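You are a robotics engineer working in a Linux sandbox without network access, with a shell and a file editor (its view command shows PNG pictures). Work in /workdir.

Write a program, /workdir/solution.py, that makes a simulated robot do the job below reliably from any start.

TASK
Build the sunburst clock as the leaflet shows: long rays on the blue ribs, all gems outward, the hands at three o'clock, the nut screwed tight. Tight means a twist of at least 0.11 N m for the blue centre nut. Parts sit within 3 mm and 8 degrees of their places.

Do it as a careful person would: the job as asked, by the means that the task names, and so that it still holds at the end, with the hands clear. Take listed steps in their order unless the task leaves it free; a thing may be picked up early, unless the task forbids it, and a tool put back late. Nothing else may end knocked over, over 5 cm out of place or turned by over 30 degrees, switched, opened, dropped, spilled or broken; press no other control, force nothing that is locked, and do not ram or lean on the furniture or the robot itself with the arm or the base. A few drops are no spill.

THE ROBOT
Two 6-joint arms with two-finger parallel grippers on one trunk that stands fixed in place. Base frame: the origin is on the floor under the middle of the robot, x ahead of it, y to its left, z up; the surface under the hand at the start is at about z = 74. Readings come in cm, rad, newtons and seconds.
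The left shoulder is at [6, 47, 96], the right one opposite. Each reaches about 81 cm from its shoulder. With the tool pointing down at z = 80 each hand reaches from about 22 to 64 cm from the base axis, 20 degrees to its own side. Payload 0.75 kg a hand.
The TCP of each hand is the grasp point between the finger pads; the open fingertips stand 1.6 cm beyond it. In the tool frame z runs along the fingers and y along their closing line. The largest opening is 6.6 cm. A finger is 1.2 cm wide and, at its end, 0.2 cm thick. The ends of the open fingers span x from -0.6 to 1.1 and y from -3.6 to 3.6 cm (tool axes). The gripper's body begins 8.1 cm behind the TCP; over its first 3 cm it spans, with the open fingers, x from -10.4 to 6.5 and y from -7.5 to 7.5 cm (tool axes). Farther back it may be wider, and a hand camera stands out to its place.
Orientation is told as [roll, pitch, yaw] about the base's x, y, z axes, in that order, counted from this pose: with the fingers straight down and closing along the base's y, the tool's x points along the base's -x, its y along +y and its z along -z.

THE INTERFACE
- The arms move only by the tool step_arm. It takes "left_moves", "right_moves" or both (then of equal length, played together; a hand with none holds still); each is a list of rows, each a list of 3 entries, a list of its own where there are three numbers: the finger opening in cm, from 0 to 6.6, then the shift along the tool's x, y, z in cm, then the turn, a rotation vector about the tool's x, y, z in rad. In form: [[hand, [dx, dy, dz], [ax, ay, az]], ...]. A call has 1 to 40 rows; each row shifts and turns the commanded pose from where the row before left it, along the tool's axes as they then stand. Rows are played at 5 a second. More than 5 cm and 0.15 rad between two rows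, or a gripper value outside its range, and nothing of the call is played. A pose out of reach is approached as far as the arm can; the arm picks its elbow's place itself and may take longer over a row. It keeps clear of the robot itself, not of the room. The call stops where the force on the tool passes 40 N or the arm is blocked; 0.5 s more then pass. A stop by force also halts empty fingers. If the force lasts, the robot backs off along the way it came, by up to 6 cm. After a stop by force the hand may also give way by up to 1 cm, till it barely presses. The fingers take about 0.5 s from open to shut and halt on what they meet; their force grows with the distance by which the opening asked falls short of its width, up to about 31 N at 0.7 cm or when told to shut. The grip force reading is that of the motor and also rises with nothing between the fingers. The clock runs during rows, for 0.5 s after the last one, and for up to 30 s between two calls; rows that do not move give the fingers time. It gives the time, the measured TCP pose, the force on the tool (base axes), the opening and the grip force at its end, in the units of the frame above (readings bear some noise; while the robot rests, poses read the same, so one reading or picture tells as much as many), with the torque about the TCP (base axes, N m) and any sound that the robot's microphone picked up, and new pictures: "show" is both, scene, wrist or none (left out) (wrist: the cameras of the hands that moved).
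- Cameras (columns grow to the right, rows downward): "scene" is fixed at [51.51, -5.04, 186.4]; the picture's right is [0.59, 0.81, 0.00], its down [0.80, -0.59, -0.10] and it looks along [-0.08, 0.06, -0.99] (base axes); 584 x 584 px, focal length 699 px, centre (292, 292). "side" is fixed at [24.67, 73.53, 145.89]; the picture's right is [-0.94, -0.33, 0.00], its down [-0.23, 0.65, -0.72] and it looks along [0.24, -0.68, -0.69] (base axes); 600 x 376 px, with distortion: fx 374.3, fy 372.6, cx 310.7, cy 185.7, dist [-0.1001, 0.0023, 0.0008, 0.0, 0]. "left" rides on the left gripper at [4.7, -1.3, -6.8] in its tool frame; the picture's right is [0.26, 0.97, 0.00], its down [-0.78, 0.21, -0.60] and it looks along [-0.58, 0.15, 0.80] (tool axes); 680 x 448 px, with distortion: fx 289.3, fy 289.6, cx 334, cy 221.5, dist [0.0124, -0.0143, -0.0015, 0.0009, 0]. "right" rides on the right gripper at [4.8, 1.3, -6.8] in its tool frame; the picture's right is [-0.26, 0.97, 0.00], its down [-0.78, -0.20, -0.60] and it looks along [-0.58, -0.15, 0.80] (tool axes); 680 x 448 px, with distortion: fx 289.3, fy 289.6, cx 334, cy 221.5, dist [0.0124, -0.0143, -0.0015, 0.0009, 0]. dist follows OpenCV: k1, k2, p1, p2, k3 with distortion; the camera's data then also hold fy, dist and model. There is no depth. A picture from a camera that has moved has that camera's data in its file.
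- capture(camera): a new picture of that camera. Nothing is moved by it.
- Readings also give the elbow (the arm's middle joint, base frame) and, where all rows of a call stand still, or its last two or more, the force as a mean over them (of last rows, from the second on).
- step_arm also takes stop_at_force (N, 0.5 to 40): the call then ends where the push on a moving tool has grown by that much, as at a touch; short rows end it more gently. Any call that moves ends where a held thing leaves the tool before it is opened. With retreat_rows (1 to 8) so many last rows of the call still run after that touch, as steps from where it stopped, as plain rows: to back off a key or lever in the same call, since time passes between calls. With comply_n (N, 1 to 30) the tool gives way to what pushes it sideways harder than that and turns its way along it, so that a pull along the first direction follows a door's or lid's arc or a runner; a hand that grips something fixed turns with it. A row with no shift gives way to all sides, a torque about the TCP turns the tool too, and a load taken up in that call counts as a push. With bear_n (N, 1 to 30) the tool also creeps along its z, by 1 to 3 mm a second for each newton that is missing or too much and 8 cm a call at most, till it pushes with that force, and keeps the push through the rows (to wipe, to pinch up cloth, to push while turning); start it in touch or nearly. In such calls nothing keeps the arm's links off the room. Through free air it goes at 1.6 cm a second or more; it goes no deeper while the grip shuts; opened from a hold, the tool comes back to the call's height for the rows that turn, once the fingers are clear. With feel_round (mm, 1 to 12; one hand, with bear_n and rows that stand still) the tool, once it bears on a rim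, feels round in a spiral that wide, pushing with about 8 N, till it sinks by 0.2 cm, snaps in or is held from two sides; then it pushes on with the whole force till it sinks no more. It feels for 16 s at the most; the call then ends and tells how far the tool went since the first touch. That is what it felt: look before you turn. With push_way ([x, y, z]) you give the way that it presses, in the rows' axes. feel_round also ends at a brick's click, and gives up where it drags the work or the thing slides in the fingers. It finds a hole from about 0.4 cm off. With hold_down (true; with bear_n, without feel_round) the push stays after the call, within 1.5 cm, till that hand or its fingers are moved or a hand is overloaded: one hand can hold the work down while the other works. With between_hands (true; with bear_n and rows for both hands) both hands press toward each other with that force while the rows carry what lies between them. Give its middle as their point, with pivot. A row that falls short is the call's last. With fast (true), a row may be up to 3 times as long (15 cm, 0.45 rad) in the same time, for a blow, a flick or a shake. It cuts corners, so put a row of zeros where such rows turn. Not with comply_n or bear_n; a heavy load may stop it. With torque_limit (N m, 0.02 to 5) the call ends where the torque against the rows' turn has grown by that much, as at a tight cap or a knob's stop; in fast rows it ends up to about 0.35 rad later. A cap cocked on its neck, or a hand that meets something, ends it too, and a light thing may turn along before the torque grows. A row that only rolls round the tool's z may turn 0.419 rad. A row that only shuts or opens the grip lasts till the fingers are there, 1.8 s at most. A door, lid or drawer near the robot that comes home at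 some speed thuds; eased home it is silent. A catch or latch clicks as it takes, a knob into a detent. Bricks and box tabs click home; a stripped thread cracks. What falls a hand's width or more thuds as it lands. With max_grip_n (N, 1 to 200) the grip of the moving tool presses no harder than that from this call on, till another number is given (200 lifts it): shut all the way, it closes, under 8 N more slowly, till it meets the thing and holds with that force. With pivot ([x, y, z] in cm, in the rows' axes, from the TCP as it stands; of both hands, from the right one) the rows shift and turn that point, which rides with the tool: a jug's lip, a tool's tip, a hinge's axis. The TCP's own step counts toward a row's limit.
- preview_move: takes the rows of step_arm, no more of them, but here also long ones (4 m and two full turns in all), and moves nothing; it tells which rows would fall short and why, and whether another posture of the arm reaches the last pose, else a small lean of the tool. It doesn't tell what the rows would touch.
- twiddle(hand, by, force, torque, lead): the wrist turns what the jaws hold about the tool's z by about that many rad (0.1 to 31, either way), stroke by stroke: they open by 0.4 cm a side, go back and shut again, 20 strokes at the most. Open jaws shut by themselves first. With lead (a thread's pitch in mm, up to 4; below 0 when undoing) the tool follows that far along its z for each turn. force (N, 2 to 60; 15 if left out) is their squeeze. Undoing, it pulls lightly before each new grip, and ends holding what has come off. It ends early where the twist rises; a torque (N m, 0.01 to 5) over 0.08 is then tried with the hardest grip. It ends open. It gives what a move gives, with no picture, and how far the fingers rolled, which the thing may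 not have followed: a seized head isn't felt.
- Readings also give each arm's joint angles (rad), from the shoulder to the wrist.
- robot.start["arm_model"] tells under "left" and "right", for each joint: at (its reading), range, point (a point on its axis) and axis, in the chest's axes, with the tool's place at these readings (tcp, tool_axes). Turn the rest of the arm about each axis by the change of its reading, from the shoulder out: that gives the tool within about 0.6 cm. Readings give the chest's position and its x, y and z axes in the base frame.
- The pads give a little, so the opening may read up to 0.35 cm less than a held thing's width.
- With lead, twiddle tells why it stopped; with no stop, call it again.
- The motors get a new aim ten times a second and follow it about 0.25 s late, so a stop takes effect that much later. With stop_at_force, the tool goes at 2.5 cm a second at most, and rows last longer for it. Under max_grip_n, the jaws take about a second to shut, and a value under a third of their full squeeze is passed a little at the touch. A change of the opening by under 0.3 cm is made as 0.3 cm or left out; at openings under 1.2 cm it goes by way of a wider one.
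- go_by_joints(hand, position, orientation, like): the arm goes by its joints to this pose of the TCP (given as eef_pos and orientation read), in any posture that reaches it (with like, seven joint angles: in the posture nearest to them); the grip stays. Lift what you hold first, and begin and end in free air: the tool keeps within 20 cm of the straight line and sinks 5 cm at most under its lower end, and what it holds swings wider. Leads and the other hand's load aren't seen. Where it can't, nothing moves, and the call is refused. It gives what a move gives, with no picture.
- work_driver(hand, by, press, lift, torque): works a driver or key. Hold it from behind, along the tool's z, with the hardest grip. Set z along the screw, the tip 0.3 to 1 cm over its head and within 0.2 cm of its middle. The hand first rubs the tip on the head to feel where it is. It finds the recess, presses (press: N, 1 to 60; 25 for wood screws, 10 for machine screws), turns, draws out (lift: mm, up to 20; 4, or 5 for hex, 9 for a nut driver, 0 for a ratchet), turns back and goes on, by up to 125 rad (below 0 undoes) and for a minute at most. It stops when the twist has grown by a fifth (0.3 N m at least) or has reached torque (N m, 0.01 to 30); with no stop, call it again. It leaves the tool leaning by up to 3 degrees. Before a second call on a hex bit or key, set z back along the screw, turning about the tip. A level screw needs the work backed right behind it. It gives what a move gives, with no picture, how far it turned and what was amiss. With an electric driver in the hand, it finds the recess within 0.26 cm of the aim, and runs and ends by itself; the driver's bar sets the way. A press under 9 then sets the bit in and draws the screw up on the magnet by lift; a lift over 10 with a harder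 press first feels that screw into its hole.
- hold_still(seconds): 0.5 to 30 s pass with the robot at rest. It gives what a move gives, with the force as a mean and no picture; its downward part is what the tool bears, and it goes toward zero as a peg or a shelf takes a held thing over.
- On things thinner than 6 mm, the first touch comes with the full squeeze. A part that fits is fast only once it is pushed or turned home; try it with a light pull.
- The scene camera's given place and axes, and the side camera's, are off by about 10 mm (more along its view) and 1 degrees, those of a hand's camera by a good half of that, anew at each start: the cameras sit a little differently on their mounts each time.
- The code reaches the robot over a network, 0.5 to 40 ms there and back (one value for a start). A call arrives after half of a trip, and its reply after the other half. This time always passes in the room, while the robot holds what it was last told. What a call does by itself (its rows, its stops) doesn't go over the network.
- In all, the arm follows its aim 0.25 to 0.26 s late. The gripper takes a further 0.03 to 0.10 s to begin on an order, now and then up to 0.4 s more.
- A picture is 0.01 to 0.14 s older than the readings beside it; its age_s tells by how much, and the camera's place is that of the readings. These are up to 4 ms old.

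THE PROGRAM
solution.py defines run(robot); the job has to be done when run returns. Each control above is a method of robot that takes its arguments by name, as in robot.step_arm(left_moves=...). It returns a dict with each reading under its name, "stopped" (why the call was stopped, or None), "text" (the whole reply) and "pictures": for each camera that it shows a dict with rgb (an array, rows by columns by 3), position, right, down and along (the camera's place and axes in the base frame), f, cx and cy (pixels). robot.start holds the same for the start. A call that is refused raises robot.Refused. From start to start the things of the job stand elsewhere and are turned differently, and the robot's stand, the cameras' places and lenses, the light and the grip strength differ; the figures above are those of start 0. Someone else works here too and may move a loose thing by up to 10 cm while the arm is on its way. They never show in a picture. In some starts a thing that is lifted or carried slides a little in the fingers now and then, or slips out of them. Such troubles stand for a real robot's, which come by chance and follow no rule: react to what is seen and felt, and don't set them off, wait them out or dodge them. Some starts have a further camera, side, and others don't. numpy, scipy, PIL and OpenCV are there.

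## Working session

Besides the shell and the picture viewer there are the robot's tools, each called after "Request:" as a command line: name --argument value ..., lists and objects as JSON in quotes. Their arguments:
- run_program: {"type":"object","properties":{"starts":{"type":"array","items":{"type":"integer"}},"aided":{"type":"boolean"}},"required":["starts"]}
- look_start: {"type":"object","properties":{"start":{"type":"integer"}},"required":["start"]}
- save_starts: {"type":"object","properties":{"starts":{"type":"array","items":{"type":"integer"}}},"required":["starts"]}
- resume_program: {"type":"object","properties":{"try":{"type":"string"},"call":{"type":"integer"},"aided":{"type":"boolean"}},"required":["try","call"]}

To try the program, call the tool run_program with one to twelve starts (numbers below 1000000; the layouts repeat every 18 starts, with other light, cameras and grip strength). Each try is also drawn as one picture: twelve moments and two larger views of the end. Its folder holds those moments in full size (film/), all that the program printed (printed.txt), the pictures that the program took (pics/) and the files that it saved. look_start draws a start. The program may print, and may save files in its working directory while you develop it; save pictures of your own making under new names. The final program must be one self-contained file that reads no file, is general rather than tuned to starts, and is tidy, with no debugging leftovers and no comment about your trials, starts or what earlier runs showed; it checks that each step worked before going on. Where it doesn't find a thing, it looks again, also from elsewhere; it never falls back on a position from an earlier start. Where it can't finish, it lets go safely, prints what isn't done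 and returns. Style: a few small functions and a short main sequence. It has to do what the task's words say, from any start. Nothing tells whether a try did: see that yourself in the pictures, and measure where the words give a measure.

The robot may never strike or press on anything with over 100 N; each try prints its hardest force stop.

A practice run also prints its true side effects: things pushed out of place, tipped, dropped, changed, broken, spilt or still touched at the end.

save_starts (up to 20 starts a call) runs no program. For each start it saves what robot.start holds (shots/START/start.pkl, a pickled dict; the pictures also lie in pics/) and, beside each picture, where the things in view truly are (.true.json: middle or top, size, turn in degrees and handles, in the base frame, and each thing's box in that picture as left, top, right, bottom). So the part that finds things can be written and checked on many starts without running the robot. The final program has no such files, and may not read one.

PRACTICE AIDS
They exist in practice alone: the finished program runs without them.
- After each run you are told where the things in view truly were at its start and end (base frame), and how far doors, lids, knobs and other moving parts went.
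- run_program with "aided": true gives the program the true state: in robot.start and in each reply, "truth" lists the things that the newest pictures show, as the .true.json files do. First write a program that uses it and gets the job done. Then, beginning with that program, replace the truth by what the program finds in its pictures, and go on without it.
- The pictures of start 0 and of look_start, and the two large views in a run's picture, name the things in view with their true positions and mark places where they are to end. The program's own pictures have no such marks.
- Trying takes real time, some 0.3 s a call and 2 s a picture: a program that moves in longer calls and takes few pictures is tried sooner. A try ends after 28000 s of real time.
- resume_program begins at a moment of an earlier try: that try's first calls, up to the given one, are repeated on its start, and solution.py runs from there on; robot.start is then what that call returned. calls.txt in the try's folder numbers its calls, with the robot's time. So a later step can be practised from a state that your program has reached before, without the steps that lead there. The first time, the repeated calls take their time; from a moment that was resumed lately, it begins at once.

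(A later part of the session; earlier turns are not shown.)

```bash
cd /workdir && ls runs/018_start3; for s in 3; do echo == $s; grep -n "" runs/018_start$s/trace.txt | awk -F: '{print}' | tail -n +40 | cut -c1-210 | tail -150; done
```

```text
calls.txt
film
film.png
fits.pkl
log.pkl
pics
printed.txt
solution.py
trace.txt
== 3
353:[320 702s]       glide right [49.59 -1.92 84.31] err mm [-1.14 -0.08 -4.47] deg [-0.32  0.68 -0.01] lag [-2.66 -1.22  1.35] F [-9.5, -8.3, 0.8]
354:[321 704s]    grip 0 2.32 [49.61 -1.94 83.88]
355:[322 708s] !! step_arm stopped in row 14 (right hand): the held thing left the tool; the commanded pose is now the measured one ['stopped in row 14 (right hand): the held thing left the tool; the commanded 
356:[322 708s]    rebase [-1.01 -0.34  0.38  1.35 -1.06  4.85]
357:[322 708s] MISHAP stopped in row 14 (right hand): the held thing left the tool; the commanded pose is now the measured one
358:[323 709s]       turn j6 0.92/0.93 torque 0.04
359:[324 710s]       turn j6 0.96/0.96 torque 0.02
360:[325 711s]       turn j6 1.00/1.00 torque -0.01
361:[326 712s]       turn j6 1.04/1.04 torque -0.01
362:[327 713s]       turn j6 1.07/1.08 torque 0.01
363:[328 714s]       turn j6 1.11/1.11 torque -0.05
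364:[329 715s]       turn j6 1.14/1.14 torque 0.00
365:[330 716s]       turn j6 1.18/1.18 torque -0.03
366:[331 718s]       turn j6 1.21/1.22 torque -0.01
367:[332 719s]       turn j6 1.26/1.26 torque -0.00
368:[332 719s]    screw False 7 torque -0.00 nut [-0.95  0.15 -0.1 ] w 0.0 tilt 18
369:[333 721s]    grip 3.55 3.6 [48.12 -1.23 84.07]
370:[335 727s]       glide right [49.59 -1.92 85.01] err mm [1.13 0.92 1.72] deg [ 0.09 -0.21  0.21] lag [1.46 1.14 7.39] F [2.1, -0.8, 3.2]
371:[336 728s]       glide right [49.59 -1.92 84.31] err mm [-0.23  0.15 -0.81] deg [0.07 0.06 0.07] lag [1.26 1.29 6.57] F [1.8, 0.8, 1.9]
372:[337 730s]    grip 0 1.71 [50.17 -2.56 84.1 ]
373:[337 730s] MISHAP the nut has come off the post
374:[338 731s]    grip 2.71 2.72 [49.84 -2.28 83.86]
375:[341 738s] parts 3 built nut(51.6,-1.0,20)
376:[341 738s] NEXT nut
377:[341 738s] route nut [51.6  -1.02 81.21] right grip [-0.32 -0.09  1.9 ] tilt 19 to [0. 0.] [ 48.81 -16.57  75.31   0.     0.    58.92]
378:[343 745s]       fit measure nut 1 sup 0.06 sc -8 at [50.57 -0.79 75.3 ] moved [-0.21  0.09 -0.01  0.01 -0.02  0.57]
379:[343 745s]       fit measure nut 1 sup 0.90 sc 62 at [50.29 -1.04 81.57] moved [-0.54 -0.08  0.37 -0.65 -5.68  0.71]
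380:[343 745s]    located nut [50.29 -1.04 81.57  0.1  -5.74 15.7 ] tilt 6
381:[343 745s] route nut [50.29 -1.04 81.57] right grip [-0.34 -0.34  1.85] tilt 19 to [0. 0.] None
382:[345 751s]       fit measure nut 2 sup 0.11 sc 4 at [50.33 -0.94 75.34] moved [ 0.06  0.08  0.03  0.01 -0.12 -0.69]
383:[345 751s]       fit measure nut 2 sup 0.86 sc 144 at [49.97 -1.16 81.85] moved [-0.32 -0.03  0.32  1.02 10.76  2.03]
384:[345 751s]    located nut [49.97 -1.16 81.85 -0.47  5.09 17.72] tilt 5
385:[346 753s]       glide right [49.91 -1.55 84.42] err mm [-0.61 -1.28 -1.99] deg [-0.1   0.13 -0.28] lag [ 0.65 -0.21  2.08] F [-9.9, -9.9, 0.1]
386:[347 754s]       glide right [49.91 -1.55 83.72] err mm [-0.37  0.94  1.23] deg [-0.05  0.08  0.18] lag [0.27 0.73 3.31] F [-7.8, -6.2, 0.6]
387:[348 755s]    grip 0 2.27 [50.01 -1.6  83.84]
388:[351 767s]       fit look_at_held held 1 sup 0.46 sc 29 at [49.7  -1.51 85.67] moved [-0.11  0.02  0.03  0.11 -1.65  0.34]
389:[351 767s]       fit look_at_held held 1 sup 0.71 sc 29 at [49.83 -1.5  85.72] moved [ 0.02  0.07  0.02 -0.03  3.37 -1.56]
390:[351 767s]       fit follow_clock clock 1 sup 0.11 sc -52 at [49.09 -1.29 77.51] moved [-0.51  0.29  0.1  -0.03  0.02 -0.9 ]
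391:[352 769s]       glide right [49.21 -1.78 85.73] err mm [ 2.29 -0.32  0.75] deg [ 0.05 -0.11  0.12] lag [ 2.   -0.12  3.97] F [8.3, 9.6, -0.6]
392:[353 770s]       glide right [49.21 -1.78 85.13] err mm [ 4.71 -0.4   5.99] deg [ 0.47 -0.71 -0.23] lag [ 6.71 -0.52  9.95] F [7.3, 5.5, 5.4]
393:[354 773s]       stage goal -0.10 err mm [5.89 3.9 ] h 0.94 F [6.3, 6.8, 6.2]
394:[355 776s]       stage goal 0.14 err mm [4.5 1.1] h 0.92 F [0.7, -0.4, 2.2]
395:[356 779s]       stage goal 0.12 err mm [ 4.91 -1.24] h 0.93 F [8.0, 9.6, 2.0]
396:[357 782s]       stage goal 0.13 err mm [ 3.05 -3.36] h 0.94 F [6.5, 6.9, 0.8]
397:[357 782s]    lower 0.94 span 56.3
398:[359 784s]       fit look_at_held held 1 sup 0.90 sc 50 at [49.89 -1.52 85.86] moved [ 0.07 -0.   -0.09 -0.09  1.67  0.15]
399:[359 784s]       fit look_at_held held 1 sup 0.95 sc 52 at [49.9  -1.53 85.93] moved [ 0.1   0.01 -0.14  0.51  1.73  2.09]
400:[359 784s]       fit follow_clock clock 1 sup 0.03 sc -150 at [49.3  -1.82 77.4 ] moved [-0.29 -0.24 -0.01  0.    0.05 -0.58]
401:[360 786s]       glide right [49.21 -1.78 85.65] err mm [-0.7  -0.46 -1.11] deg [-0.1   0.19  0.09] lag [-0.71 -1.72  1.67] F [-8.6, -10.1, -2.3]
402:[361 787s]       glide right [49.21 -1.78 85.05] err mm [0.41 0.51 4.5 ] deg [-0.07 -0.06  0.16] lag [-0.31 -1.21  6.16] F [-7.4, -8.7, 2.6]
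403:[362 790s]       stage goal -0.10 err mm [ 7.79 -1.63] h 1.06 F [-7.5, -8.2, 6.6]
404:[363 793s]       stage goal 0.26 err mm [ 7.54 -1.56] h 1.06 F [-5.6, -5.6, 4.9]
405:[364 796s]       stage goal 0.26 err mm [ 6.86 -2.24] h 1.01 F [6.0, 7.7, -0.8]
406:[365 799s]       stage goal 0.21 err mm [ 6.2  -2.73] h 1.06 F [-8.5, -10.8, 5.2]
407:[365 799s]    lower 1.06 span 56.8
408:[367 802s]       fit look_at_held held 1 sup 0.95 sc 53 at [49.75 -1.37 85.75] moved [-0.   -0.01  0.   -0.03  0.59  0.01]
409:[367 802s]       fit look_at_held held 1 sup 0.95 sc 50 at [49.77 -1.38 85.81] moved [ 0.03  0.02 -0.06  0.5  -2.17  1.62]
410:[367 802s]       fit follow_clock clock 1 sup 0.07 sc -91 at [50.49 -1.25 77.52] moved [ 0.89  0.36  0.12 -0.01 -0.02 -0.77]
411:[368 804s]       glide right [49.23 -1.78 85.66] err mm [-0.55  0.02 -1.46] deg [-0.37  0.15  0.05] lag [-1.36  0.55  2.21] F [-9.2, -9.9, -0.1]
412:[369 804s]       glide right [49.23 -1.78 85.06] err mm [1.32 1.64 4.36] deg [ 0.38 -0.15  0.06] lag [-0.04  2.18  6.57] F [0.3, 1.6, 3.1]
413:[370 808s]       stage goal -0.10 err mm [ 6.66 -1.27] h 1.04 F [4.8, 5.9, 0.3]
414:[371 810s]       stage goal 0.24 err mm [ 6.45 -0.24] h 1.04 F [8.8, 10.6, 2.0]
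415:[372 813s]       stage goal 0.24 err mm [5.04 0.13] h 1.01 F [-7.0, -7.6, 4.8]
416:[373 816s]       stage goal 0.21 err mm [ 6.89 -0.03] h 1.01 F [8.6, 10.5, 1.1]
417:[373 816s]    lower 1.01 span 57.0
418:[374 820s]    rebase [-2.7   1.12  3.78 -2.82 -2.51 -0.64]
419:[375 820s]       fit look_at_held held 1 sup 0.72 sc 35 at [ 57.99 -13.15  82.67] moved [-0.04 -0.01 -0.15  0.   -0.65  0.15]
420:[375 820s]       fit look_at_held held 1 sup 0.92 sc 40 at [ 58.01 -13.18  82.82] moved [ 0.04  0.01 -0.28 -0.01 -2.09  2.43]
421:[376 821s] !! step_arm stopped in row 3 (right hand): the force on the tool passed its limit at 57 N (the readings are from after the stop); the commanded pose is now the measured one ['stops so far: 1, the
422:[376 821s]    rebase [-3.06  1.14  4.38 -2.71 -1.57 -2.15]
423:[376 821s] MISHAP stopped in row 3 (right hand): the force on the tool passed its limit at 57 N (the readings are from after the stop); the commanded pose is now the measured one
424:[377 823s] !! step_arm None ['stops so far: 1, the hardest at 57 N']
425:[377 823s]    rebase [-2.15  0.47  3.5  -1.42 -1.8  -0.98]
426:[378 823s]       fit look_at_held held 1 sup 0.54 sc 24 at [ 57.27 -16.44  81.94] moved [-0.11 -0.05 -0.21 -0.16 -0.35  0.23]
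427:[378 823s]       fit look_at_held held 1 sup 0.75 sc 37 at [ 57.24 -16.48  82.27] moved [-0.   -0.02 -0.53  0.82  4.42  5.19]
428:[379 824s] !! step_arm stopped in row 3 (right hand): the force on the tool passed its limit at 40 N (the readings are from after the stop); the commanded pose is now the measured one ['stops so far: 2, the
429:[379 824s]    rebase [-2.71  0.72  4.95 -2.55 -6.4  -5.58]
430:[379 824s] MISHAP stopped in row 3 (right hand): the force on the tool passed its limit at 40 N (the readings are from after the stop); the commanded pose is now the measured one
431:[380 832s] !! step_arm None ['stops so far: 2, the hardest at 57 N']
432:[380 832s]    rebase [-1.41 -1.58  4.05  3.61 -1.07 -0.23]
433:[381 832s]       fit look_at_held held 1 sup 0.56 sc 49 at [ 57.33 -15.89  81.57] moved [-0.27  0.02  0.01 -0.11  0.16 -0.51]
434:[381 832s]       fit look_at_held held 1 sup 0.73 sc 55 at [ 57.36 -15.88  81.63] moved [-0.26  0.06 -0.05 -2.43 -2.29 -3.28]
435:[382 834s] !! step_arm stopped in row 3 (right hand): the force on the tool passed its limit at 44 N (the readings are from after the stop); the commanded pose is now the measured one ['stops so far: 3, the
436:[382 834s]    rebase [-1.65 -1.73  5.1   5.62  0.44  3.  ]
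437:[382 834s] MISHAP stopped in row 3 (right hand): the force on the tool passed its limit at 44 N (the readings are from after the stop); the commanded pose is now the measured one
438:[383 842s] !! step_arm None ['stops so far: 3, the hardest at 57 N']
439:[384 844s] !! step_arm None ['stops so far: 3, the hardest at 57 N']
440:[384 844s]    rebase [-3.04  0.46  3.6  -0.47 -4.61  0.15]
441:[385 844s]       fit look_at_held held 1 sup 0.67 sc 35 at [ 58.43 -15.5   81.87] moved [ 0.17 -0.   -0.01 -0.04  0.81 -0.1 ]
442:[385 844s]       fit look_at_held held 1 sup 0.85 sc 44 at [ 58.46 -15.46  81.96] moved [ 0.25 -0.03 -0.07  1.18  2.16  4.82]
443:[386 845s] !! step_arm stopped in row 2 (right hand): the force on the tool passed its limit at 41 N (the readings are from after the stop); the commanded pose is now the measured one ['stops so far: 4, the
444:[386 845s]    rebase [-3.75  0.55  4.63 -1.19 -6.78 -4.5 ]
445:[386 845s] MISHAP stopped in row 2 (right hand): the force on the tool passed its limit at 41 N (the readings are from after the stop); the commanded pose is now the measured one
446:[387 853s] !! step_arm None ['stops so far: 4, the hardest at 57 N']
447:[388 855s] !! step_arm None ['stops so far: 4, the hardest at 57 N']
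448:[388 855s]    rebase [-1.97 -1.55  4.    2.58 -2.79  0.  ]
449:[389 855s]       fit look_at_held held 1 sup 0.56 sc 31 at [ 57.7  -16.22  81.64] moved [-0.48  0.02 -0.13  0.2   1.05  0.13]
450:[389 855s]       fit look_at_held held 1 sup 0.65 sc 51 at [ 57.71 -16.42  81.38] moved [-0.75  0.04  0.07 -0.74 -2.02 -2.73]
451:[390 856s] !! step_arm stopped in row 2 (right hand): the force on the tool passed its limit at 40 N (the readings are from after the stop); the commanded pose is now the measured one ['stops so far: 5, the
452:[390 856s]    rebase [-1.84 -1.82  4.9   3.64 -1.3   2.76]
453:[390 856s] MISHAP stopped in row 2 (right hand): the force on the tool passed its limit at 40 N (the readings are from after the stop); the commanded pose is now the measured one
454:[391 864s] !! step_arm None ['stops so far: 5, the hardest at 57 N']
455:[392 866s] !! step_arm None ['stops so far: 5, the hardest at 57 N']
456:[392 866s]    rebase [-2.22  0.41  2.91 -1.4  -2.92 -0.8 ]
457:[392 866s] MISHAP the nut is not in the hand
458:[393 867s] !! step_arm None ['stops so far: 5, the hardest at 57 N']
459:[393 867s]    grip 2.85 2.84 [ 57.95 -16.31  81.85]
460:[394 868s] !! step_arm None ['stops so far: 5, the hardest at 57 N']
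461:[395 876s] !! step_arm None ['stops so far: 5, the hardest at 57 N']
462:[396 876s] parts 3 built nut(58.6,-17.5,25)
463:[396 876s] NEXT nut
464:[396 876s] route nut [ 58.6  -17.52  75.31] right grip [-0.34 -0.34  1.85] tilt 19 to [0. 0.] None
465:[397 882s] !! step_arm None ['stops so far: 5, the hardest at 57 N']
466:[398 882s]       fit measure nut 1 sup 0.45 sc 21 at [ 55.68 -15.64  75.29] moved [-0.09  0.11 -0.02  0.07  0.17  0.4 ]
467:[398 882s]       fit measure nut 1 sup 0.48 sc 26 at [ 55.58 -15.64  75.1 ] moved [-0.19  0.13 -0.2   2.61  7.34  0.63]
468:[398 882s]    located nut [ 55.68 -15.64  75.29   0.04   0.18  15.4 ] tilt 0
469:[398 882s] route nut [ 55.68 -15.64  75.29] right grip [-0.34 -0.34  1.85] tilt 19 to [0. 0.] None
470:[399 884s] !! step_arm None ['stops so far: 5, the hardest at 57 N']
471:[399 884s]    rebase [ 0.66 -2.36  0.57  0.89 -0.9  -3.65]
472:[400 884s]       fit measure nut 1 sup 0.35 sc 22 at [ 55.8  -15.    75.31] moved [-0.07  0.06  0.01  0.01  0.09 -1.79]
473:[400 884s]       fit measure nut 1 sup 0.41 sc 24 at [ 55.73 -15.11  75.35] moved [-0.17 -0.03  0.05  0.23  8.38  0.06]
474:[400 884s] MISHAP the nut is not where it was
475:[401 885s] !! step_arm None ['stops so far: 5, the hardest at 57 N']
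476:[401 885s]    grip 6.6 6.44 [ 59.37 -19.86  85.29]
477:[402 887s] !! step_arm None ['stops so far: 5, the hardest at 57 N']
478:[403 893s] !! step_arm None ['stops so far: 5, the hardest at 57 N']
479:[403 893s]    rebase [ 2.    0.12  0.11 -0.41 -1.8   4.31]
480:[404 893s] parts 3 built nut(58.6,-16.8,25)
481:[404 893s] NEXT nut
482:[404 893s] route nut [ 58.6  -16.77  75.31] right grip [-0.34 -0.34  1.85] tilt 19 to [0. 0.] None
483:[405 900s] !! step_arm None ['stops so far: 5, the hardest at 57 N']
484:[406 900s]       fit measure nut 1 sup 0.09 sc -5 at [ 55.89 -19.82  75.29] moved [ 0.26 -0.15 -0.02 -0.01  0.05 -0.16]
485:[406 900s]       fit measure nut 1 sup 0.09 sc -3 at [ 55.8  -19.92  75.17] moved [ 0.13 -0.21 -0.13 -0.79  4.72 -0.51]
486:[406 900s] MISHAP the nut is not where it was
487:[407 901s] !! step_arm None ['stops so far: 5, the hardest at 57 N']
488:[407 901s]    grip 6.6 6.55 [ 60.72 -19.25  84.11]
489:[408 902s] !! step_arm None ['stops so far: 5, the hardest at 57 N']
490:[409 908s] !! step_arm None ['stops so far: 5, the hardest at 57 N']
491:[410 908s] parts 3 built nut(58.6,-16.8,25)
492:[410 908s] NEXT nut
493:[410 908s] route nut [ 58.6  -16.77  75.31] right grip [-0.34 -0.34  1.85] tilt 19 to [0. 0.] None
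494:[411 915s] !! step_arm None ['stops so far: 5, the hardest at 57 N']
495:[412 915s]       fit measure nut 1 sup 0.09 sc -7 at [ 55.91 -19.46  75.27] moved [ 0.32  0.12 -0.04 -0.01 -0.02  0.31]
496:[412 915s]       fit measure nut 1 sup 0.06 sc -5 at [ 55.88 -19.4   75.08] moved [ 0.29  0.17 -0.22 -0.45 -2.11 -0.38]
497:[412 915s] MISHAP the nut is not where it was
498:[412 915s] STUCK a step fails again and again
499:[413 916s] !! step_arm None ['stops so far: 5, the hardest at 57 N']
500:[413 916s]    grip 6.6 6.55 [ 61.02 -19.04  84.35]
501:[414 917s] !! step_arm None ['stops so far: 5, the hardest at 57 N']
502:[415 923s] !! step_arm None ['stops so far: 5, the hardest at 57 N']
```

```bash
cd /workdir && for s in 3 14 15; do echo == $s; grep -v "stops so far: ., the hardest at .. N'\]$" runs/018_start$s/trace.txt | awk '/NEXT nut/{f=1} f' | grep -v "  turn \|fit measure" | cut -c1-170 | head -75; done
```

```text
== 3
[92 207s] NEXT nut
[92 207s] route nut [50.25 30.42 75.31] left grip [ 0.02 -0.08  1.8 ] tilt 0 to [0. 0.] [36.74  7.61 75.31  0.    0.   28.8 ]
[95 220s]    located nut [49.87 30.54 75.32  0.04 -0.   14.43] tilt 0
[95 220s] route nut [49.87 30.54 75.32] left grip [ 0.02 -0.08  1.8 ] tilt 0 to [0. 0.] [39.3  10.56 75.31  0.    0.   -1.2 ]
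[97 222s]    located nut [49.89 30.6  75.28  0.03  0.03 10.38] tilt 0
[98 224s]       glide left [49.93 30.53 77.78] err mm [ 0.24 -1.13 -0.91] deg [ 0.04 -0.03  0.07] lag [ 2.87 -1.18  1.73] F [2.4, -0.6, 1.8]
[99 225s]       glide left [49.93 30.53 77.08] err mm [ 0.68 -1.29  1.82] deg [-0.05 -0.22 -0.21] lag [ 3.56 -2.47  3.55] F [1.2, -0.6, 2.7]
[100 226s]    grip 0 2.3 [49.95 30.49 77.14]
[102 230s]       fit look_at_held held 1 sup 0.80 sc 77 at [39.32 10.62 78.  ] moved [ 0.09  0.03 -0.04  0.13  0.33 -0.03]
[102 230s]       fit look_at_held held 1 sup 0.83 sc 78 at [39.32 10.63 78.01] moved [ 0.1   0.03 -0.05 -0.4  -1.14  1.82]
[103 231s]       glide left [39.31 10.36 77.84] err mm [2.75 1.05 0.5 ] deg [ 0.24 -0.13  0.15] lag [ 3.3  -1.4   2.89] F [1.7, -1.5, 2.0]
[104 232s]       glide left [39.31 10.36 77.04] err mm [1.91 1.05 1.3 ] deg [ 0.23 -0.03  0.18] lag [ 5.21 -0.35  4.18] F [1.7, 0.4, 10.2]
[105 233s]    grip 3.35 3.31 [39.41 10.42 76.99]
[106 235s] PUT DOWN nut [39.3  10.56 75.31]
[106 235s] NEXT nut
[106 235s] route nut [39.3  10.56 75.31] left grip [ 0.02 -0.08  1.8 ] tilt 0 to [0. 0.] [36.74  7.61 75.31  0.    0.   -1.2 ]
[108 237s]    located nut [39.46 10.59 75.29  0.09 -0.02 15.84] tilt 0
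[108 237s] route nut [39.46 10.59 75.29] left grip [ 0.02 -0.08  1.8 ] tilt 0 to [0. 0.] [36.74  7.61 75.31  0.    0.   58.8 ]
[110 240s]    located nut [39.44 10.63 75.33  0.02 -0.09 19.76] tilt 0
[111 242s]       glide left [39.49 10.56 77.83] err mm [-0.49  1.25  0.45] deg [-0.04  0.03 -0.57] lag [ 3.64 -1.11  3.3 ] F [1.4, -1.0, 2.5]
[112 243s]       glide left [39.49 10.56 77.13] err mm [-1.77  0.72 -1.39] deg [0.21 0.1  0.19] lag [ 1.88 -0.35  1.91] F [-2.0, 2.1, 2.0]
[113 244s]    grip 0 2.14 [39.31 10.68 76.9 ]
[115 248s]       fit look_at_held held 1 sup 0.95 sc 76 at [36.4   7.83 77.34] moved [ 0.03  0.01 -0.03 -0.06  0.3  -0.15]
[115 248s]       fit look_at_held held 1 sup 0.89 sc 74 at [36.42  7.85 77.33] moved [ 0.02  0.05 -0.02 -0.32  8.35  1.98]
[116 249s]       glide left [36.64  7.63 77.55] err mm [ 2.6  -1.95  3.17] deg [-0.55 -0.41  0.2 ] lag [ 3.95 -1.5   2.02] F [0.5, -2.6, 2.6]
[117 250s]       glide left [36.64  7.63 76.75] err mm [0.23 0.51 1.39] deg [-0.16 -0.17  0.22] lag [ 4.19 -1.03  3.36] F [2.4, -2.0, 9.1]
[118 251s]    grip 3.35 3.35 [36.67  7.69 76.83]
[119 253s] PUT DOWN nut [36.74  7.61 75.31]
[119 253s] NEXT nut
[119 253s] route nut [36.74  7.61 75.31] right grip [-0.34 -0.34  1.85] tilt 19 to [0. 0.] None
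[122 266s]    located nut [37.06  7.75 75.32  0.01  0.04 14.07] tilt 0
[122 266s] route nut [37.06  7.75 75.32] right grip [-0.23 -0.23  1.9 ] tilt 19 to [0. 0.] None
[124 271s]    located nut [37.    7.69 75.23 -0.01 -0.06 11.47] tilt 0
[125 273s]       glide right [36.81  7.41 77.83] err mm [ 0.94 -0.62  1.17] deg [0.09 0.1  0.08] lag [0.16 1.37 5.62] F [-0.4, -0.7, 2.8]
[126 274s]       glide right [36.81  7.41 77.13] err mm [ 0.09 -1.01  0.05] deg [ 0.11 -0.18 -0.03] lag [0.24 0.37 5.67] F [0.8, -0.1, 2.2]
[127 275s]    grip 0 2.29 [36.73  7.32 76.99]
[129 279s]       fit look_at_held held 1 sup 0.78 sc 63 at [49.55 -2.1  85.32] moved [ 0.01  0.02 -0.01  0.05 -1.11  0.18]
[129 279s]       fit look_at_held held 1 sup 0.93 sc 65 at [49.53 -2.1  85.33] moved [ 0.01  0.05 -0.03  0.21 -4.63  2.97]
[129 279s]       fit follow_clock clock 1 sup 0.60 sc 418 at [49.6  -1.59 77.37] moved [ 0.05  0.07 -0.04 -0.11 -0.15  0.12]
[130 280s]       glide right [49.61 -1.99 85.45] err mm [-2.92  1.53 -2.4 ] deg [0.12 0.2  0.12] lag [-2.6   0.86  0.97] F [-10.4, -8.1, -1.0]
[131 281s]       glide right [49.61 -1.99 84.85] err mm [ 1.81 -0.54  0.61] deg [0.12 0.18 0.02] lag [-0.79  0.33  1.57] F [-10.1, -9.7, 0.3]
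[132 284s]       stage goal -0.10 err mm [-1.07  0.45] h 0.13 F [12.1, 10.9, -0.2]
[132 284s]    lower 0.13 span 58.8
[134 289s]    screw False 7 torque -0.05 nut [ 0.25 -0.06  0.02] w 2.18 tilt 18
[135 290s]    grip 3.35 3.38 [49.22 -1.61 83.71]
[137 292s]       fit fit_next nut 1 sup 0.91 sc 90 at [49.48 -1.56 82.42] moved [-0.12  0.02  0.02  0.11 -0.9  -0.75]
[137 292s] BUILT nut 4
[139 297s]       glide right [49.59 -1.92 85.01] err mm [ 0.47 -0.1   1.12] deg [ 0.19 -0.37  0.07] lag [ 0.32 -0.77  5.72] F [1.2, 1.4, 2.7]
[140 298s]       glide right [49.59 -1.92 84.31] err mm [-1.14 -0.7  -3.87] deg [-0.32  0.46 -0.03] lag [-0.78 -1.45  1.85] F [-9.7, -8.9, 0.8]
[141 299s]    grip 0 2.14 [49.51 -2.   83.93]
[142 303s]    screw False 7 torque 0.00 nut [ 0.19  0.03 -0.19] w 2.14 tilt 18
[143 305s]    grip 3.55 3.55 [49.15 -1.36 83.9 ]
[145 310s]       glide right [49.59 -1.92 85.01] err mm [-1.36  0.23 -3.37] deg [-0.42  0.51  0.26] lag [-1.28  0.06  3.09] F [-7.1, -6.0, 1.3]
[146 311s]       glide right [49.59 -1.92 84.31] err mm [ 0.08  0.53 -1.71] deg [ 0.07 -0.2  -0.14] lag [-1.23  0.57  1.37] F [12.6, 11.3, -1.6]
[147 313s]    grip 0 2.16 [49.59 -1.85 84.17]
[148 316s]    screw False 7 torque -0.03 nut [0.27 0.01 0.05] w 2.16 tilt 19
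[149 317s]    grip 3.55 3.56 [49.27 -1.58 84.14]
[151 323s]       glide right [49.59 -1.92 85.01] err mm [ 0.75 -0.06 -1.02] deg [-0.09 -0.09 -0.05] lag [ 1.03 -0.45  4.3 ] F [-0.2, -0.8, 2.5]
[152 324s]       glide right [49.59 -1.92 84.31] err mm [-0.62  1.35  0.83] deg [0.31 0.4  0.02] lag [0.42 0.9  5.13] F [0.7, 1.3, 2.7]
[153 325s]    grip 0 2.16 [49.52 -1.85 84.14]
[154 329s]    screw False 7 torque -0.04 nut [ 0.32 -0.06 -0.01] w 2.16 tilt 19
[155 330s]    grip 3.55 3.56 [49.22 -1.64 84.08]
[157 336s]       glide right [49.59 -1.92 85.01] err mm [-0.83 -0.32 -2.34] deg [-0.14  0.3  -0.05] lag [-1.75 -1.19  2.3 ] F [-9.0, -8.9, -0.6]
[158 337s]       glide right [49.59 -1.92 84.31] err mm [0.74 0.53 0.7 ] deg [ 0.08 -0.09 -0.25] lag [-1.01 -0.67  2.99] F [2.9, 2.2, 2.1]
[159 338s]    grip 0 2.16 [49.6  -1.78 84.37]
[160 343s]    screw False 7 torque -0.01 nut [ 0.4  -0.04  0.16] w 2.16 tilt 19
[161 345s]    grip 3.55 3.56 [49.39 -1.62 84.26]
[163 351s]       glide right [49.59 -1.92 85.01] err mm [-0.09 -0.45  2.58] deg [-0.08  0.19  0.05] lag [-0.99 -1.61  3.77] F [-5.9, -4.7, 1.6]
[164 352s]       glide right [49.59 -1.92 84.31] err mm [0.97 1.2  1.23] deg [ 0.3 -0.5  0.3] lag [-0.04 -0.42  5.  ] F [1.0, 0.5, 2.4]
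[165 353s]    grip 0 2.18 [49.51 -1.65 84.39]
[166 357s]    screw False 7 torque -0.03 nut [0.52 0.03 0.23] w 2.18 tilt 19
[167 359s]    grip 3.55 3.58 [49.53 -1.56 84.1 ]
[169 364s]       glide right [49.59 -1.92 85.01] err mm [-2.22  1.08 -1.72] deg [-0.03  0.02  0.08] lag [-0.76  0.28  3.2 ] F [-3.0, -1.8, 1.8]
[170 365s]       glide right [49.59 -1.92 84.31] err mm [-0.36  0.36  0.58] deg [-0.04  0.01  0.12] lag [-1.12  0.64  3.78] F [0.3, 1.0, 1.3]
[171 367s]    grip 0 2.16 [49.55 -1.91 84.22]
== 14
[87 184s] NEXT nut
[87 184s] route nut [51.57 17.18 75.3 ] left grip [-0.08  0.02  1.8 ] tilt 0 to [0. 0.] [ 40.76   0.51  75.3    0.     0.   -59.74]
[90 199s]    located nut [51.7  17.19 75.31 -0.02  0.03 15.68] tilt 0
[90 199s] route nut [51.7  17.19 75.31] left grip [-0.02  0.08  1.8 ] tilt 0 to [0. 0.] [40.76  0.51 75.3   0.    0.    0.26]
[93 210s]    located nut [51.76 17.22 75.38 -0.11 -0.04 19.31] tilt 0
[94 212s]       glide left [51.72 17.29 77.88] err mm [-0.22  2.69 -2.82] deg [-0.04 -0.06 -0.03] lag [ 2.91 -2.06  1.29] F [1.5, -1.8, 2.0]
[95 213s]       glide left [51.72 17.29 77.18] err mm [-3.29  0.86 -2.05] deg [0.22 0.46 0.08] lag [-0.38 -1.2  -0.77] F [-7.6, 4.6, 2.7]
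[96 214s]    grip 0 2.16 [51.48 17.37 76.98]
[98 217s]       fit look_at_held held 1 sup 0.77 sc 73 at [41.03  0.08 77.73] moved [ 0.04 -0.02 -0.17 -0.01  0.78 -0.11]
[98 217s]       fit look_at_held held 1 sup 0.77 sc 77 at [41.05  0.06 77.78] moved [ 0.06 -0.03 -0.21  0.95  0.64 -1.88]
[99 218s]       glide left [40.67  0.81 77.43] err mm [-0.74  1.82 -5.2 ] deg [ 0.05 -0.15  0.02] lag [ 1.61 -1.92 -4.  ] F [0.5, -0.9, -0.6]
[100 220s]       glide left [40.67  0.81 76.63] err mm [-0.24  1.04  2.31] deg [ 0.13 -0.01  0.03] lag [ 1.36 -0.88 -1.7 ] F [-9.1, 10.8, 2.0]
[101 222s]    grip 3.35 3.36 [40.63  0.91 76.86]
[102 223s] PUT DOWN nut [40.76  0.51 75.3 ]
[102 223s] NEXT nut
[102 223s] route nut [40.76  0.51 75.3 ] right grip [-0.04 -0.04  1.85] tilt 6 to [0. 0.] None
[105 237s]    located nut [40.66  0.77 75.3   0.03 -0.01 14.79] tilt 0
[105 237s] route nut [40.66  0.77 75.3 ] right grip [-0.04 -0.04  1.85] tilt 6 to [0. 0.] None
[107 239s]    located nut [40.64  0.71 75.3   0.01  0.06 13.45] tilt 0
[108 240s]       glide right [40.61  0.66 77.85] err mm [-2.56  2.03  0.36] deg [ 0.16 -0.27  0.92] lag [1.19 1.07 2.51] F [0.9, 1.2, 2.3]
[109 241s]       glide right [40.61  0.66 77.15] err mm [-2.22 -0.04 -1.97] deg [-0.22  0.42 -0.2 ] lag [-1.01  1.02  0.53] F [-7.4, -8.8, 3.7]
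[110 242s]    grip 0 2.16 [40.66  0.54 76.98]
[112 246s]       fit look_at_held held 1 sup 0.63 sc 46 at [ 54.15 -11.96  85.45] moved [-0.03  0.03 -0.16  0.02  0.36 -0.25]
[112 246s]       fit look_at_held held 1 sup 0.67 sc 50 at [ 54.12 -12.02  85.54] moved [ 0.02  0.06 -0.25  0.08  4.44  2.01]
[112 246s]       fit follow_clock clock 1 sup 0.74 sc 410 at [ 53.8  -11.38  77.32] moved [-0.02  0.06 -0.08  0.01 -0.1  -0.19]
[113 248s]       glide right [ 53.83 -11.54  85.21] err mm [-1.52  1.02 -3.57] deg [-0.06  0.12  0.18] lag [ 2.12 -0.92  0.33] F [15.2, 10.3, -1.0]
[114 249s]       glide right [ 53.83 -11.54  84.61] err mm [-1.49  1.03 -1.86] deg [-0.01  0.06  0.17] lag [ 0.63  0.1  -1.53] F [7.8, 6.2, -0.4]
[115 252s]       stage goal -0.10 err mm [-0.25  0.36] h 0.12 F [-12.4, -8.9, 2.1]
[115 252s]    lower 0.12 span 58.8
[117 257s]    screw False 9 torque 0.02 nut [ 0.12  0.03 -0.32] w 2.16 tilt 6
[118 259s]    grip 3.35 3.36 [ 53.7  -11.23  83.96]
[120 261s]       fit fit_next nut 1 sup 0.71 sc 87 at [ 53.84 -11.28  82.42] moved [ 0.04  0.1   0.02 -0.15 -0.57  0.82]
[120 261s] BUILT nut 4
[122 268s]       glide right [ 53.84 -11.56  84.99] err mm [0.28 0.59 1.93] deg [ 0.14 -0.04  0.1 ] lag [0.88 0.78 3.27] F [1.3, 1.5, 1.9]
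[123 269s]       glide right [ 53.84 -11.56  84.29] err mm [0.44 0.7  0.03] deg [ 0.16 -0.15  0.05] lag [1.32 1.49 3.3 ] F [2.3, 0.6, 3.2]
[124 270s]    grip 0 2.16 [ 53.9  -11.49  84.24]
[125 275s]    screw False 10 torque -0.00 nut [ 0.13 -0.13  0.01] w 2.16 tilt 12
[126 276s]    grip 3.55 3.57 [ 53.51 -11.43  84.02]
[128 283s]       glide right [ 53.84 -11.56  84.99] err mm [-0.97 -0.2  -3.77] deg [ 0.28  0.1  -0.02] lag [ 0.81  0.78 -1.34] F [14.6, 9.6, -1.7]
[129 284s]       glide right [ 53.84 -11.56  84.29] err mm [-0.96 -0.49  0.21] deg [0.08 0.23 0.13] lag [-0.14  0.28 -1.13] F [-10.3, -7.1, -0.3]
[130 286s]    grip 0 2.16 [ 53.82 -11.59  84.28]
[131 292s]    screw False 10 torque -0.04 nut [ 0.12 -0.09  0.11] w 2.16 tilt 12
[132 293s]    grip 3.55 3.57 [ 53.54 -11.33  84.28]
[134 300s]       glide right [ 53.84 -11.56  84.99] err mm [ 0.29 -0.   -0.48] deg [-0.   -0.18 -0.16] lag [0.3  0.39 0.75] F [0.3, 1.6, 2.6]
[135 301s]       glide right [ 53.84 -11.56  84.29] err mm [-0.77  0.42 -1.09] deg [-0.05  0.32 -0.07] lag [-0.47  0.8  -0.34] F [1.4, 1.8, 2.1]
[136 302s]    grip 0 2.19 [ 53.79 -11.52  84.13]
[137 307s]    screw False 10 torque -0.01 nut [ 0.28 -0.07 -0.04] w 2.16 tilt 12
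[138 308s]    grip 3.55 3.57 [ 53.76 -11.27  84.07]
[140 315s]       glide right [ 53.84 -11.56  84.99] err mm [-1.39 -0.19 -3.29] deg [-0.03  0.21  0.14] lag [ 0.9   0.6  -0.44] F [14.3, 10.3, -1.1]
[141 316s]       glide right [ 53.84 -11.56  84.29] err mm [-0.96 -0.69 -0.29] deg [ 0.    0.04 -0.02] lag [-0.06 -0.09 -0.73] F [2.1, 1.4, 1.5]
[142 318s]    grip 0 2.16 [ 53.81 -11.62  84.29]
[143 324s]    screw False 10 torque 0.01 nut [ 0.17 -0.    0.08] w 2.16 tilt 12
[144 326s]    grip 3.55 3.57 [ 53.67 -11.08  84.22]
[146 332s]       glide right [ 53.84 -11.56  84.99] err mm [ 1.11  0.39 -1.25] deg [ 0.3  -0.24  0.1 ] lag [ 1.23  0.28 -1.74] F [9.7, 6.8, 0.9]
[147 333s]       glide right [ 53.84 -11.56  84.29] err mm [0.02 0.91 1.32] deg [0.   0.04 0.11] lag [ 1.24  1.18 -0.42] F [-10.2, -7.5, 0.5]
[148 335s]    grip 0 2.22 [ 53.85 -11.48  84.4 ]
[149 341s]    screw False 10 torque 0.02 nut [ 0.21 -0.15  0.25] w 2.22 tilt 12
[150 342s]    grip 3.55 3.54 [ 53.64 -11.42  84.35]
[152 349s]       glide right [ 53.84 -11.56  84.99] err mm [1.36 0.78 4.84] deg [ 0.19 -0.26 -0.06] lag [1.59 0.97 4.08] F [4.8, 3.1, 2.6]
[153 350s]       glide right [ 53.84 -11.56  84.29] err mm [-0.26 -0.19 -0.99] deg [-0.05  0.04 -0.19] lag [1.35 0.8  3.08] F [1.6, 0.3, 2.0]
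[154 352s]    grip 0 2.16 [ 53.83 -11.58  84.09]
[155 356s]    screw False 10 torque 0.03 nut [ 0.15 -0.11 -0.08] w 2.16 tilt 12
[156 358s]    grip 3.55 3.57 [ 53.62 -11.32  84.08]
[158 365s]       glide right [ 53.84 -11.56  84.99] err mm [-0.7  -0.09 -1.99] deg [-0.08  0.2  -0.2 ] lag [ 0.99  0.99 -0.74] F [15.0, 9.2, -1.4]
[159 366s]       glide right [ 53.84 -11.56  84.29] err mm [-0.07  0.7   2.03] deg [ 0.18 -0.27  0.37] lag [0.92 1.7  1.29] F [2.6, 2.4, 2.1]
[160 367s]    grip 0 2.22 [ 53.83 -11.49  84.48]
[161 375s]    screw False 10 torque 0.00 nut [ 0.24 -0.18  0.28] w 2.22 tilt 12
[162 377s]    grip 3.55 3.54 [ 53.69 -11.38  84.43]
[164 384s]       glide right [ 53.84 -11.56  84.99] err mm [ 0.3  -0.2  -0.17] deg [ 0.14 -0.04  0.09] lag [-0.05 -0.6  -2.76] F [5.5, 4.6, 1.2]
[165 384s]       glide right [ 53.84 -11.56  84.29] err mm [-0.87  0.71  0.62] deg [ 0.    0.05 -0.02] lag [-0.93  0.1  -2.14] F [-12.1, -7.0, 0.0]
[166 386s]    grip 0 2.22 [ 53.79 -11.47  84.34]
[167 392s]    screw False 10 torque -0.03 nut [ 0.28 -0.09  0.18] w 2.22 tilt 11
[168 394s]    grip 3.55 3.51 [ 53.81 -11.29  84.33]
[170 400s]       glide right [ 53.84 -11.56  84.99] err mm [0.77 0.39 2.83] deg [ 0.11  0.13 -0.15] lag [1.09 0.68 2.87] F [1.8, 1.0, 1.8]
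[171 401s]       glide right [ 53.84 -11.56  84.29] err mm [0.73 0.4  0.73] deg [ 0.15 -0.1   0.01] lag [1.81 1.09 3.6 ] F [2.4, 1.0, 2.6]
== 15
[121 266s] NEXT nut
[121 266s] route nut [41.58 19.3  75.1 ] left grip [ 0.02 -0.08  1.8 ] tilt 0 to [0. 0.] [35.57 -1.37 75.1   0.    0.   88.93]
[124 278s]    located nut [41.46 19.14 75.08  0.03  0.09 15.21] tilt 0
[124 278s] route nut [41.46 19.14 75.08] left grip [0.08 0.02 1.8 ] tilt 0 to [0. 0.] [  35.57   -1.37   75.1    -0.     -0.   -151.07]
[126 283s]    located nut [41.42 19.09 75.09 -0.09 -0.03 14.91] tilt 0
[127 284s]       glide left [41.49 19.14 77.59] err mm [-0.93  0.21 -1.08] deg [ 0.21 -0.15 -0.21] lag [ 3.03 -1.42  2.73] F [1.8, -0.3, 2.9]
[128 285s]       glide left [41.49 19.14 76.89] err mm [-1.2   0.64  0.49] deg [-0.    0.22  0.15] lag [ 1.84 -0.76  3.22] F [-0.6, -0.4, 2.6]
[129 286s]    grip 0 2.31 [41.43 19.17 76.88]
[131 293s]       fit look_at_held held 1 sup 0.90 sc 63 at [35.97 -1.22 77.56] moved [ 0.02  0.01  0.01  0.07 -0.43 -0.46]
[131 293s]       fit look_at_held held 1 sup 0.93 sc 63 at [35.96 -1.22 77.56] moved [ 0.01 -0.01 -0.    0.86  0.31 -2.32]
[132 294s]       glide left [35.51 -1.41 77.6 ] err mm [ 2.91 -1.81  8.6 ] deg [-0.51 -0.34  0.17] lag [ 4.57 -2.45  9.79] F [2.2, -4.5, 14.0]
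[133 295s]       glide left [35.51 -1.41 76.8 ] err mm [ 3.47 -2.16 12.89] deg [-1.07 -0.91  0.09] lag [ 8.09 -4.71 22.63] F [-6.7, 10.1, 21.9]
[134 297s]    grip 3.35 3.37 [35.65 -1.32 76.69]
[135 298s] PUT DOWN nut [35.57 -1.37 75.1 ]
[135 298s] NEXT nut
[135 298s] route nut [35.57 -1.37 75.1 ] right grip [ 0.02 -0.08  1.8 ] tilt 0 to [0. 0.] None
[138 312s] MISHAP the nut is not where it was
[139 313s]    grip 6.6 6.56 [35.46 -4.98 83.96]
[142 321s] parts 3 built nut(35.5,27.3,10)
[142 321s] NEXT nut
[142 321s] route nut [35.54 27.3  74.1 ] left grip [-0.02 -0.08  1.8 ] tilt 0 to [0. 0.] [ 35.57  -1.37  75.1   -0.    -0.   -91.07]
[144 327s] MISHAP the nut is not where it was
[145 328s]    grip 6.6 6.56 [32.51 29.87 83.85]
[161 356s] parts 3 built nut(52.0,-18.0,5)
[161 356s] NEXT nut
[161 356s] route nut [ 52.04 -17.95  77.2 ] right grip [ 0.02 -0.08  1.8 ] tilt 0 to [0. 0.] None
[164 367s] MISHAP the nut is not where it was
[165 368s]    grip 6.6 6.56 [ 54.39 -15.29  85.5 ]
[168 375s] parts 3 built nut(26.5,-51.7,25)
[168 375s] NEXT nut
[168 375s] route nut [ 26.54 -51.7   75.1 ] right grip [ 0.02 -0.08  1.8 ] tilt 0 to [0. 0.] None
[170 379s] MISHAP the nut is not where it was
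[171 381s]    grip 6.6 6.56 [ 27.49 -47.68  84.58]
[174 386s] parts 3 built nut(51.8,22.5,10)
[174 386s] NEXT nut
[174 386s] route nut [51.79 22.55 75.1 ] left grip [ 0.02 -0.08  1.8 ] tilt 0 to [0. 0.] [ 35.57  -1.37  75.1    0.     0.   148.93]
[176 392s] MISHAP the nut is not where it was
[177 394s]    grip 6.6 6.56 [47.85 23.36 85.14]
[180 400s] parts 3 built nut(55.0,13.0,0)
[180 400s] NEXT nut
[180 400s] route nut [55.04 13.05 75.1 ] left grip [-0.2   0.05  1.84] tilt 6 to [0. 0.] [ 33.02  -4.32  75.1   -0.    -0.   -91.07]
[182 409s] MISHAP the nut is not where it was
[183 410s]    grip 6.6 6.56 [56.91 15.47 84.71]
[199 441s] parts 3 built nut(52.5,-15.2,0)
[199 441s] NEXT nut
[199 441s] route nut [ 52.54 -15.2   77.2 ] right grip [ 0.02 -0.08  1.8 ] tilt 0 to [0. 0.] None
[202 452s] MISHAP the nut is not where it was
[203 454s]    grip 6.6 6.56 [ 54.74 -12.95  86.11]
[206 460s] parts 3 built nut(32.3,8.5,25)
[206 460s] NEXT nut
[206 460s] route nut [32.29  8.55 75.1 ] right grip [-0.04 -0.04  1.85] tilt 6 to [0. 0.] None
[208 467s] MISHAP the nut is not where it was
[209 469s]    grip 6.6 6.56 [28.98  6.26 83.39]
[212 477s] parts 3 built nut(35.3,-31.7,25)
[212 477s] NEXT nut
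[212 477s] route nut [ 35.29 -31.7   75.1 ] right grip [ 0.02 -0.08  1.8 ] tilt 0 to [0. 0.] None
[214 482s] MISHAP the nut is not where it was
[215 483s]    grip 6.6 6.56 [ 36.69 -27.69  84.21]
[218 489s] parts 3 built nut(46.8,5.8,25)
[218 489s] NEXT nut
[218 489s] route nut [46.79  5.8  75.1 ] left grip [-0.06  0.06  1.8 ] tilt 0 to [0. 0.] [ 35.57  -1.37  75.1   -0.    -0.   -91.07]
[220 499s] MISHAP the nut is not where it was
[220 499s] STUCK a step fails again and again
[221 500s]    grip 6.6 6.56 [49.82  7.71 84.6 ]
```

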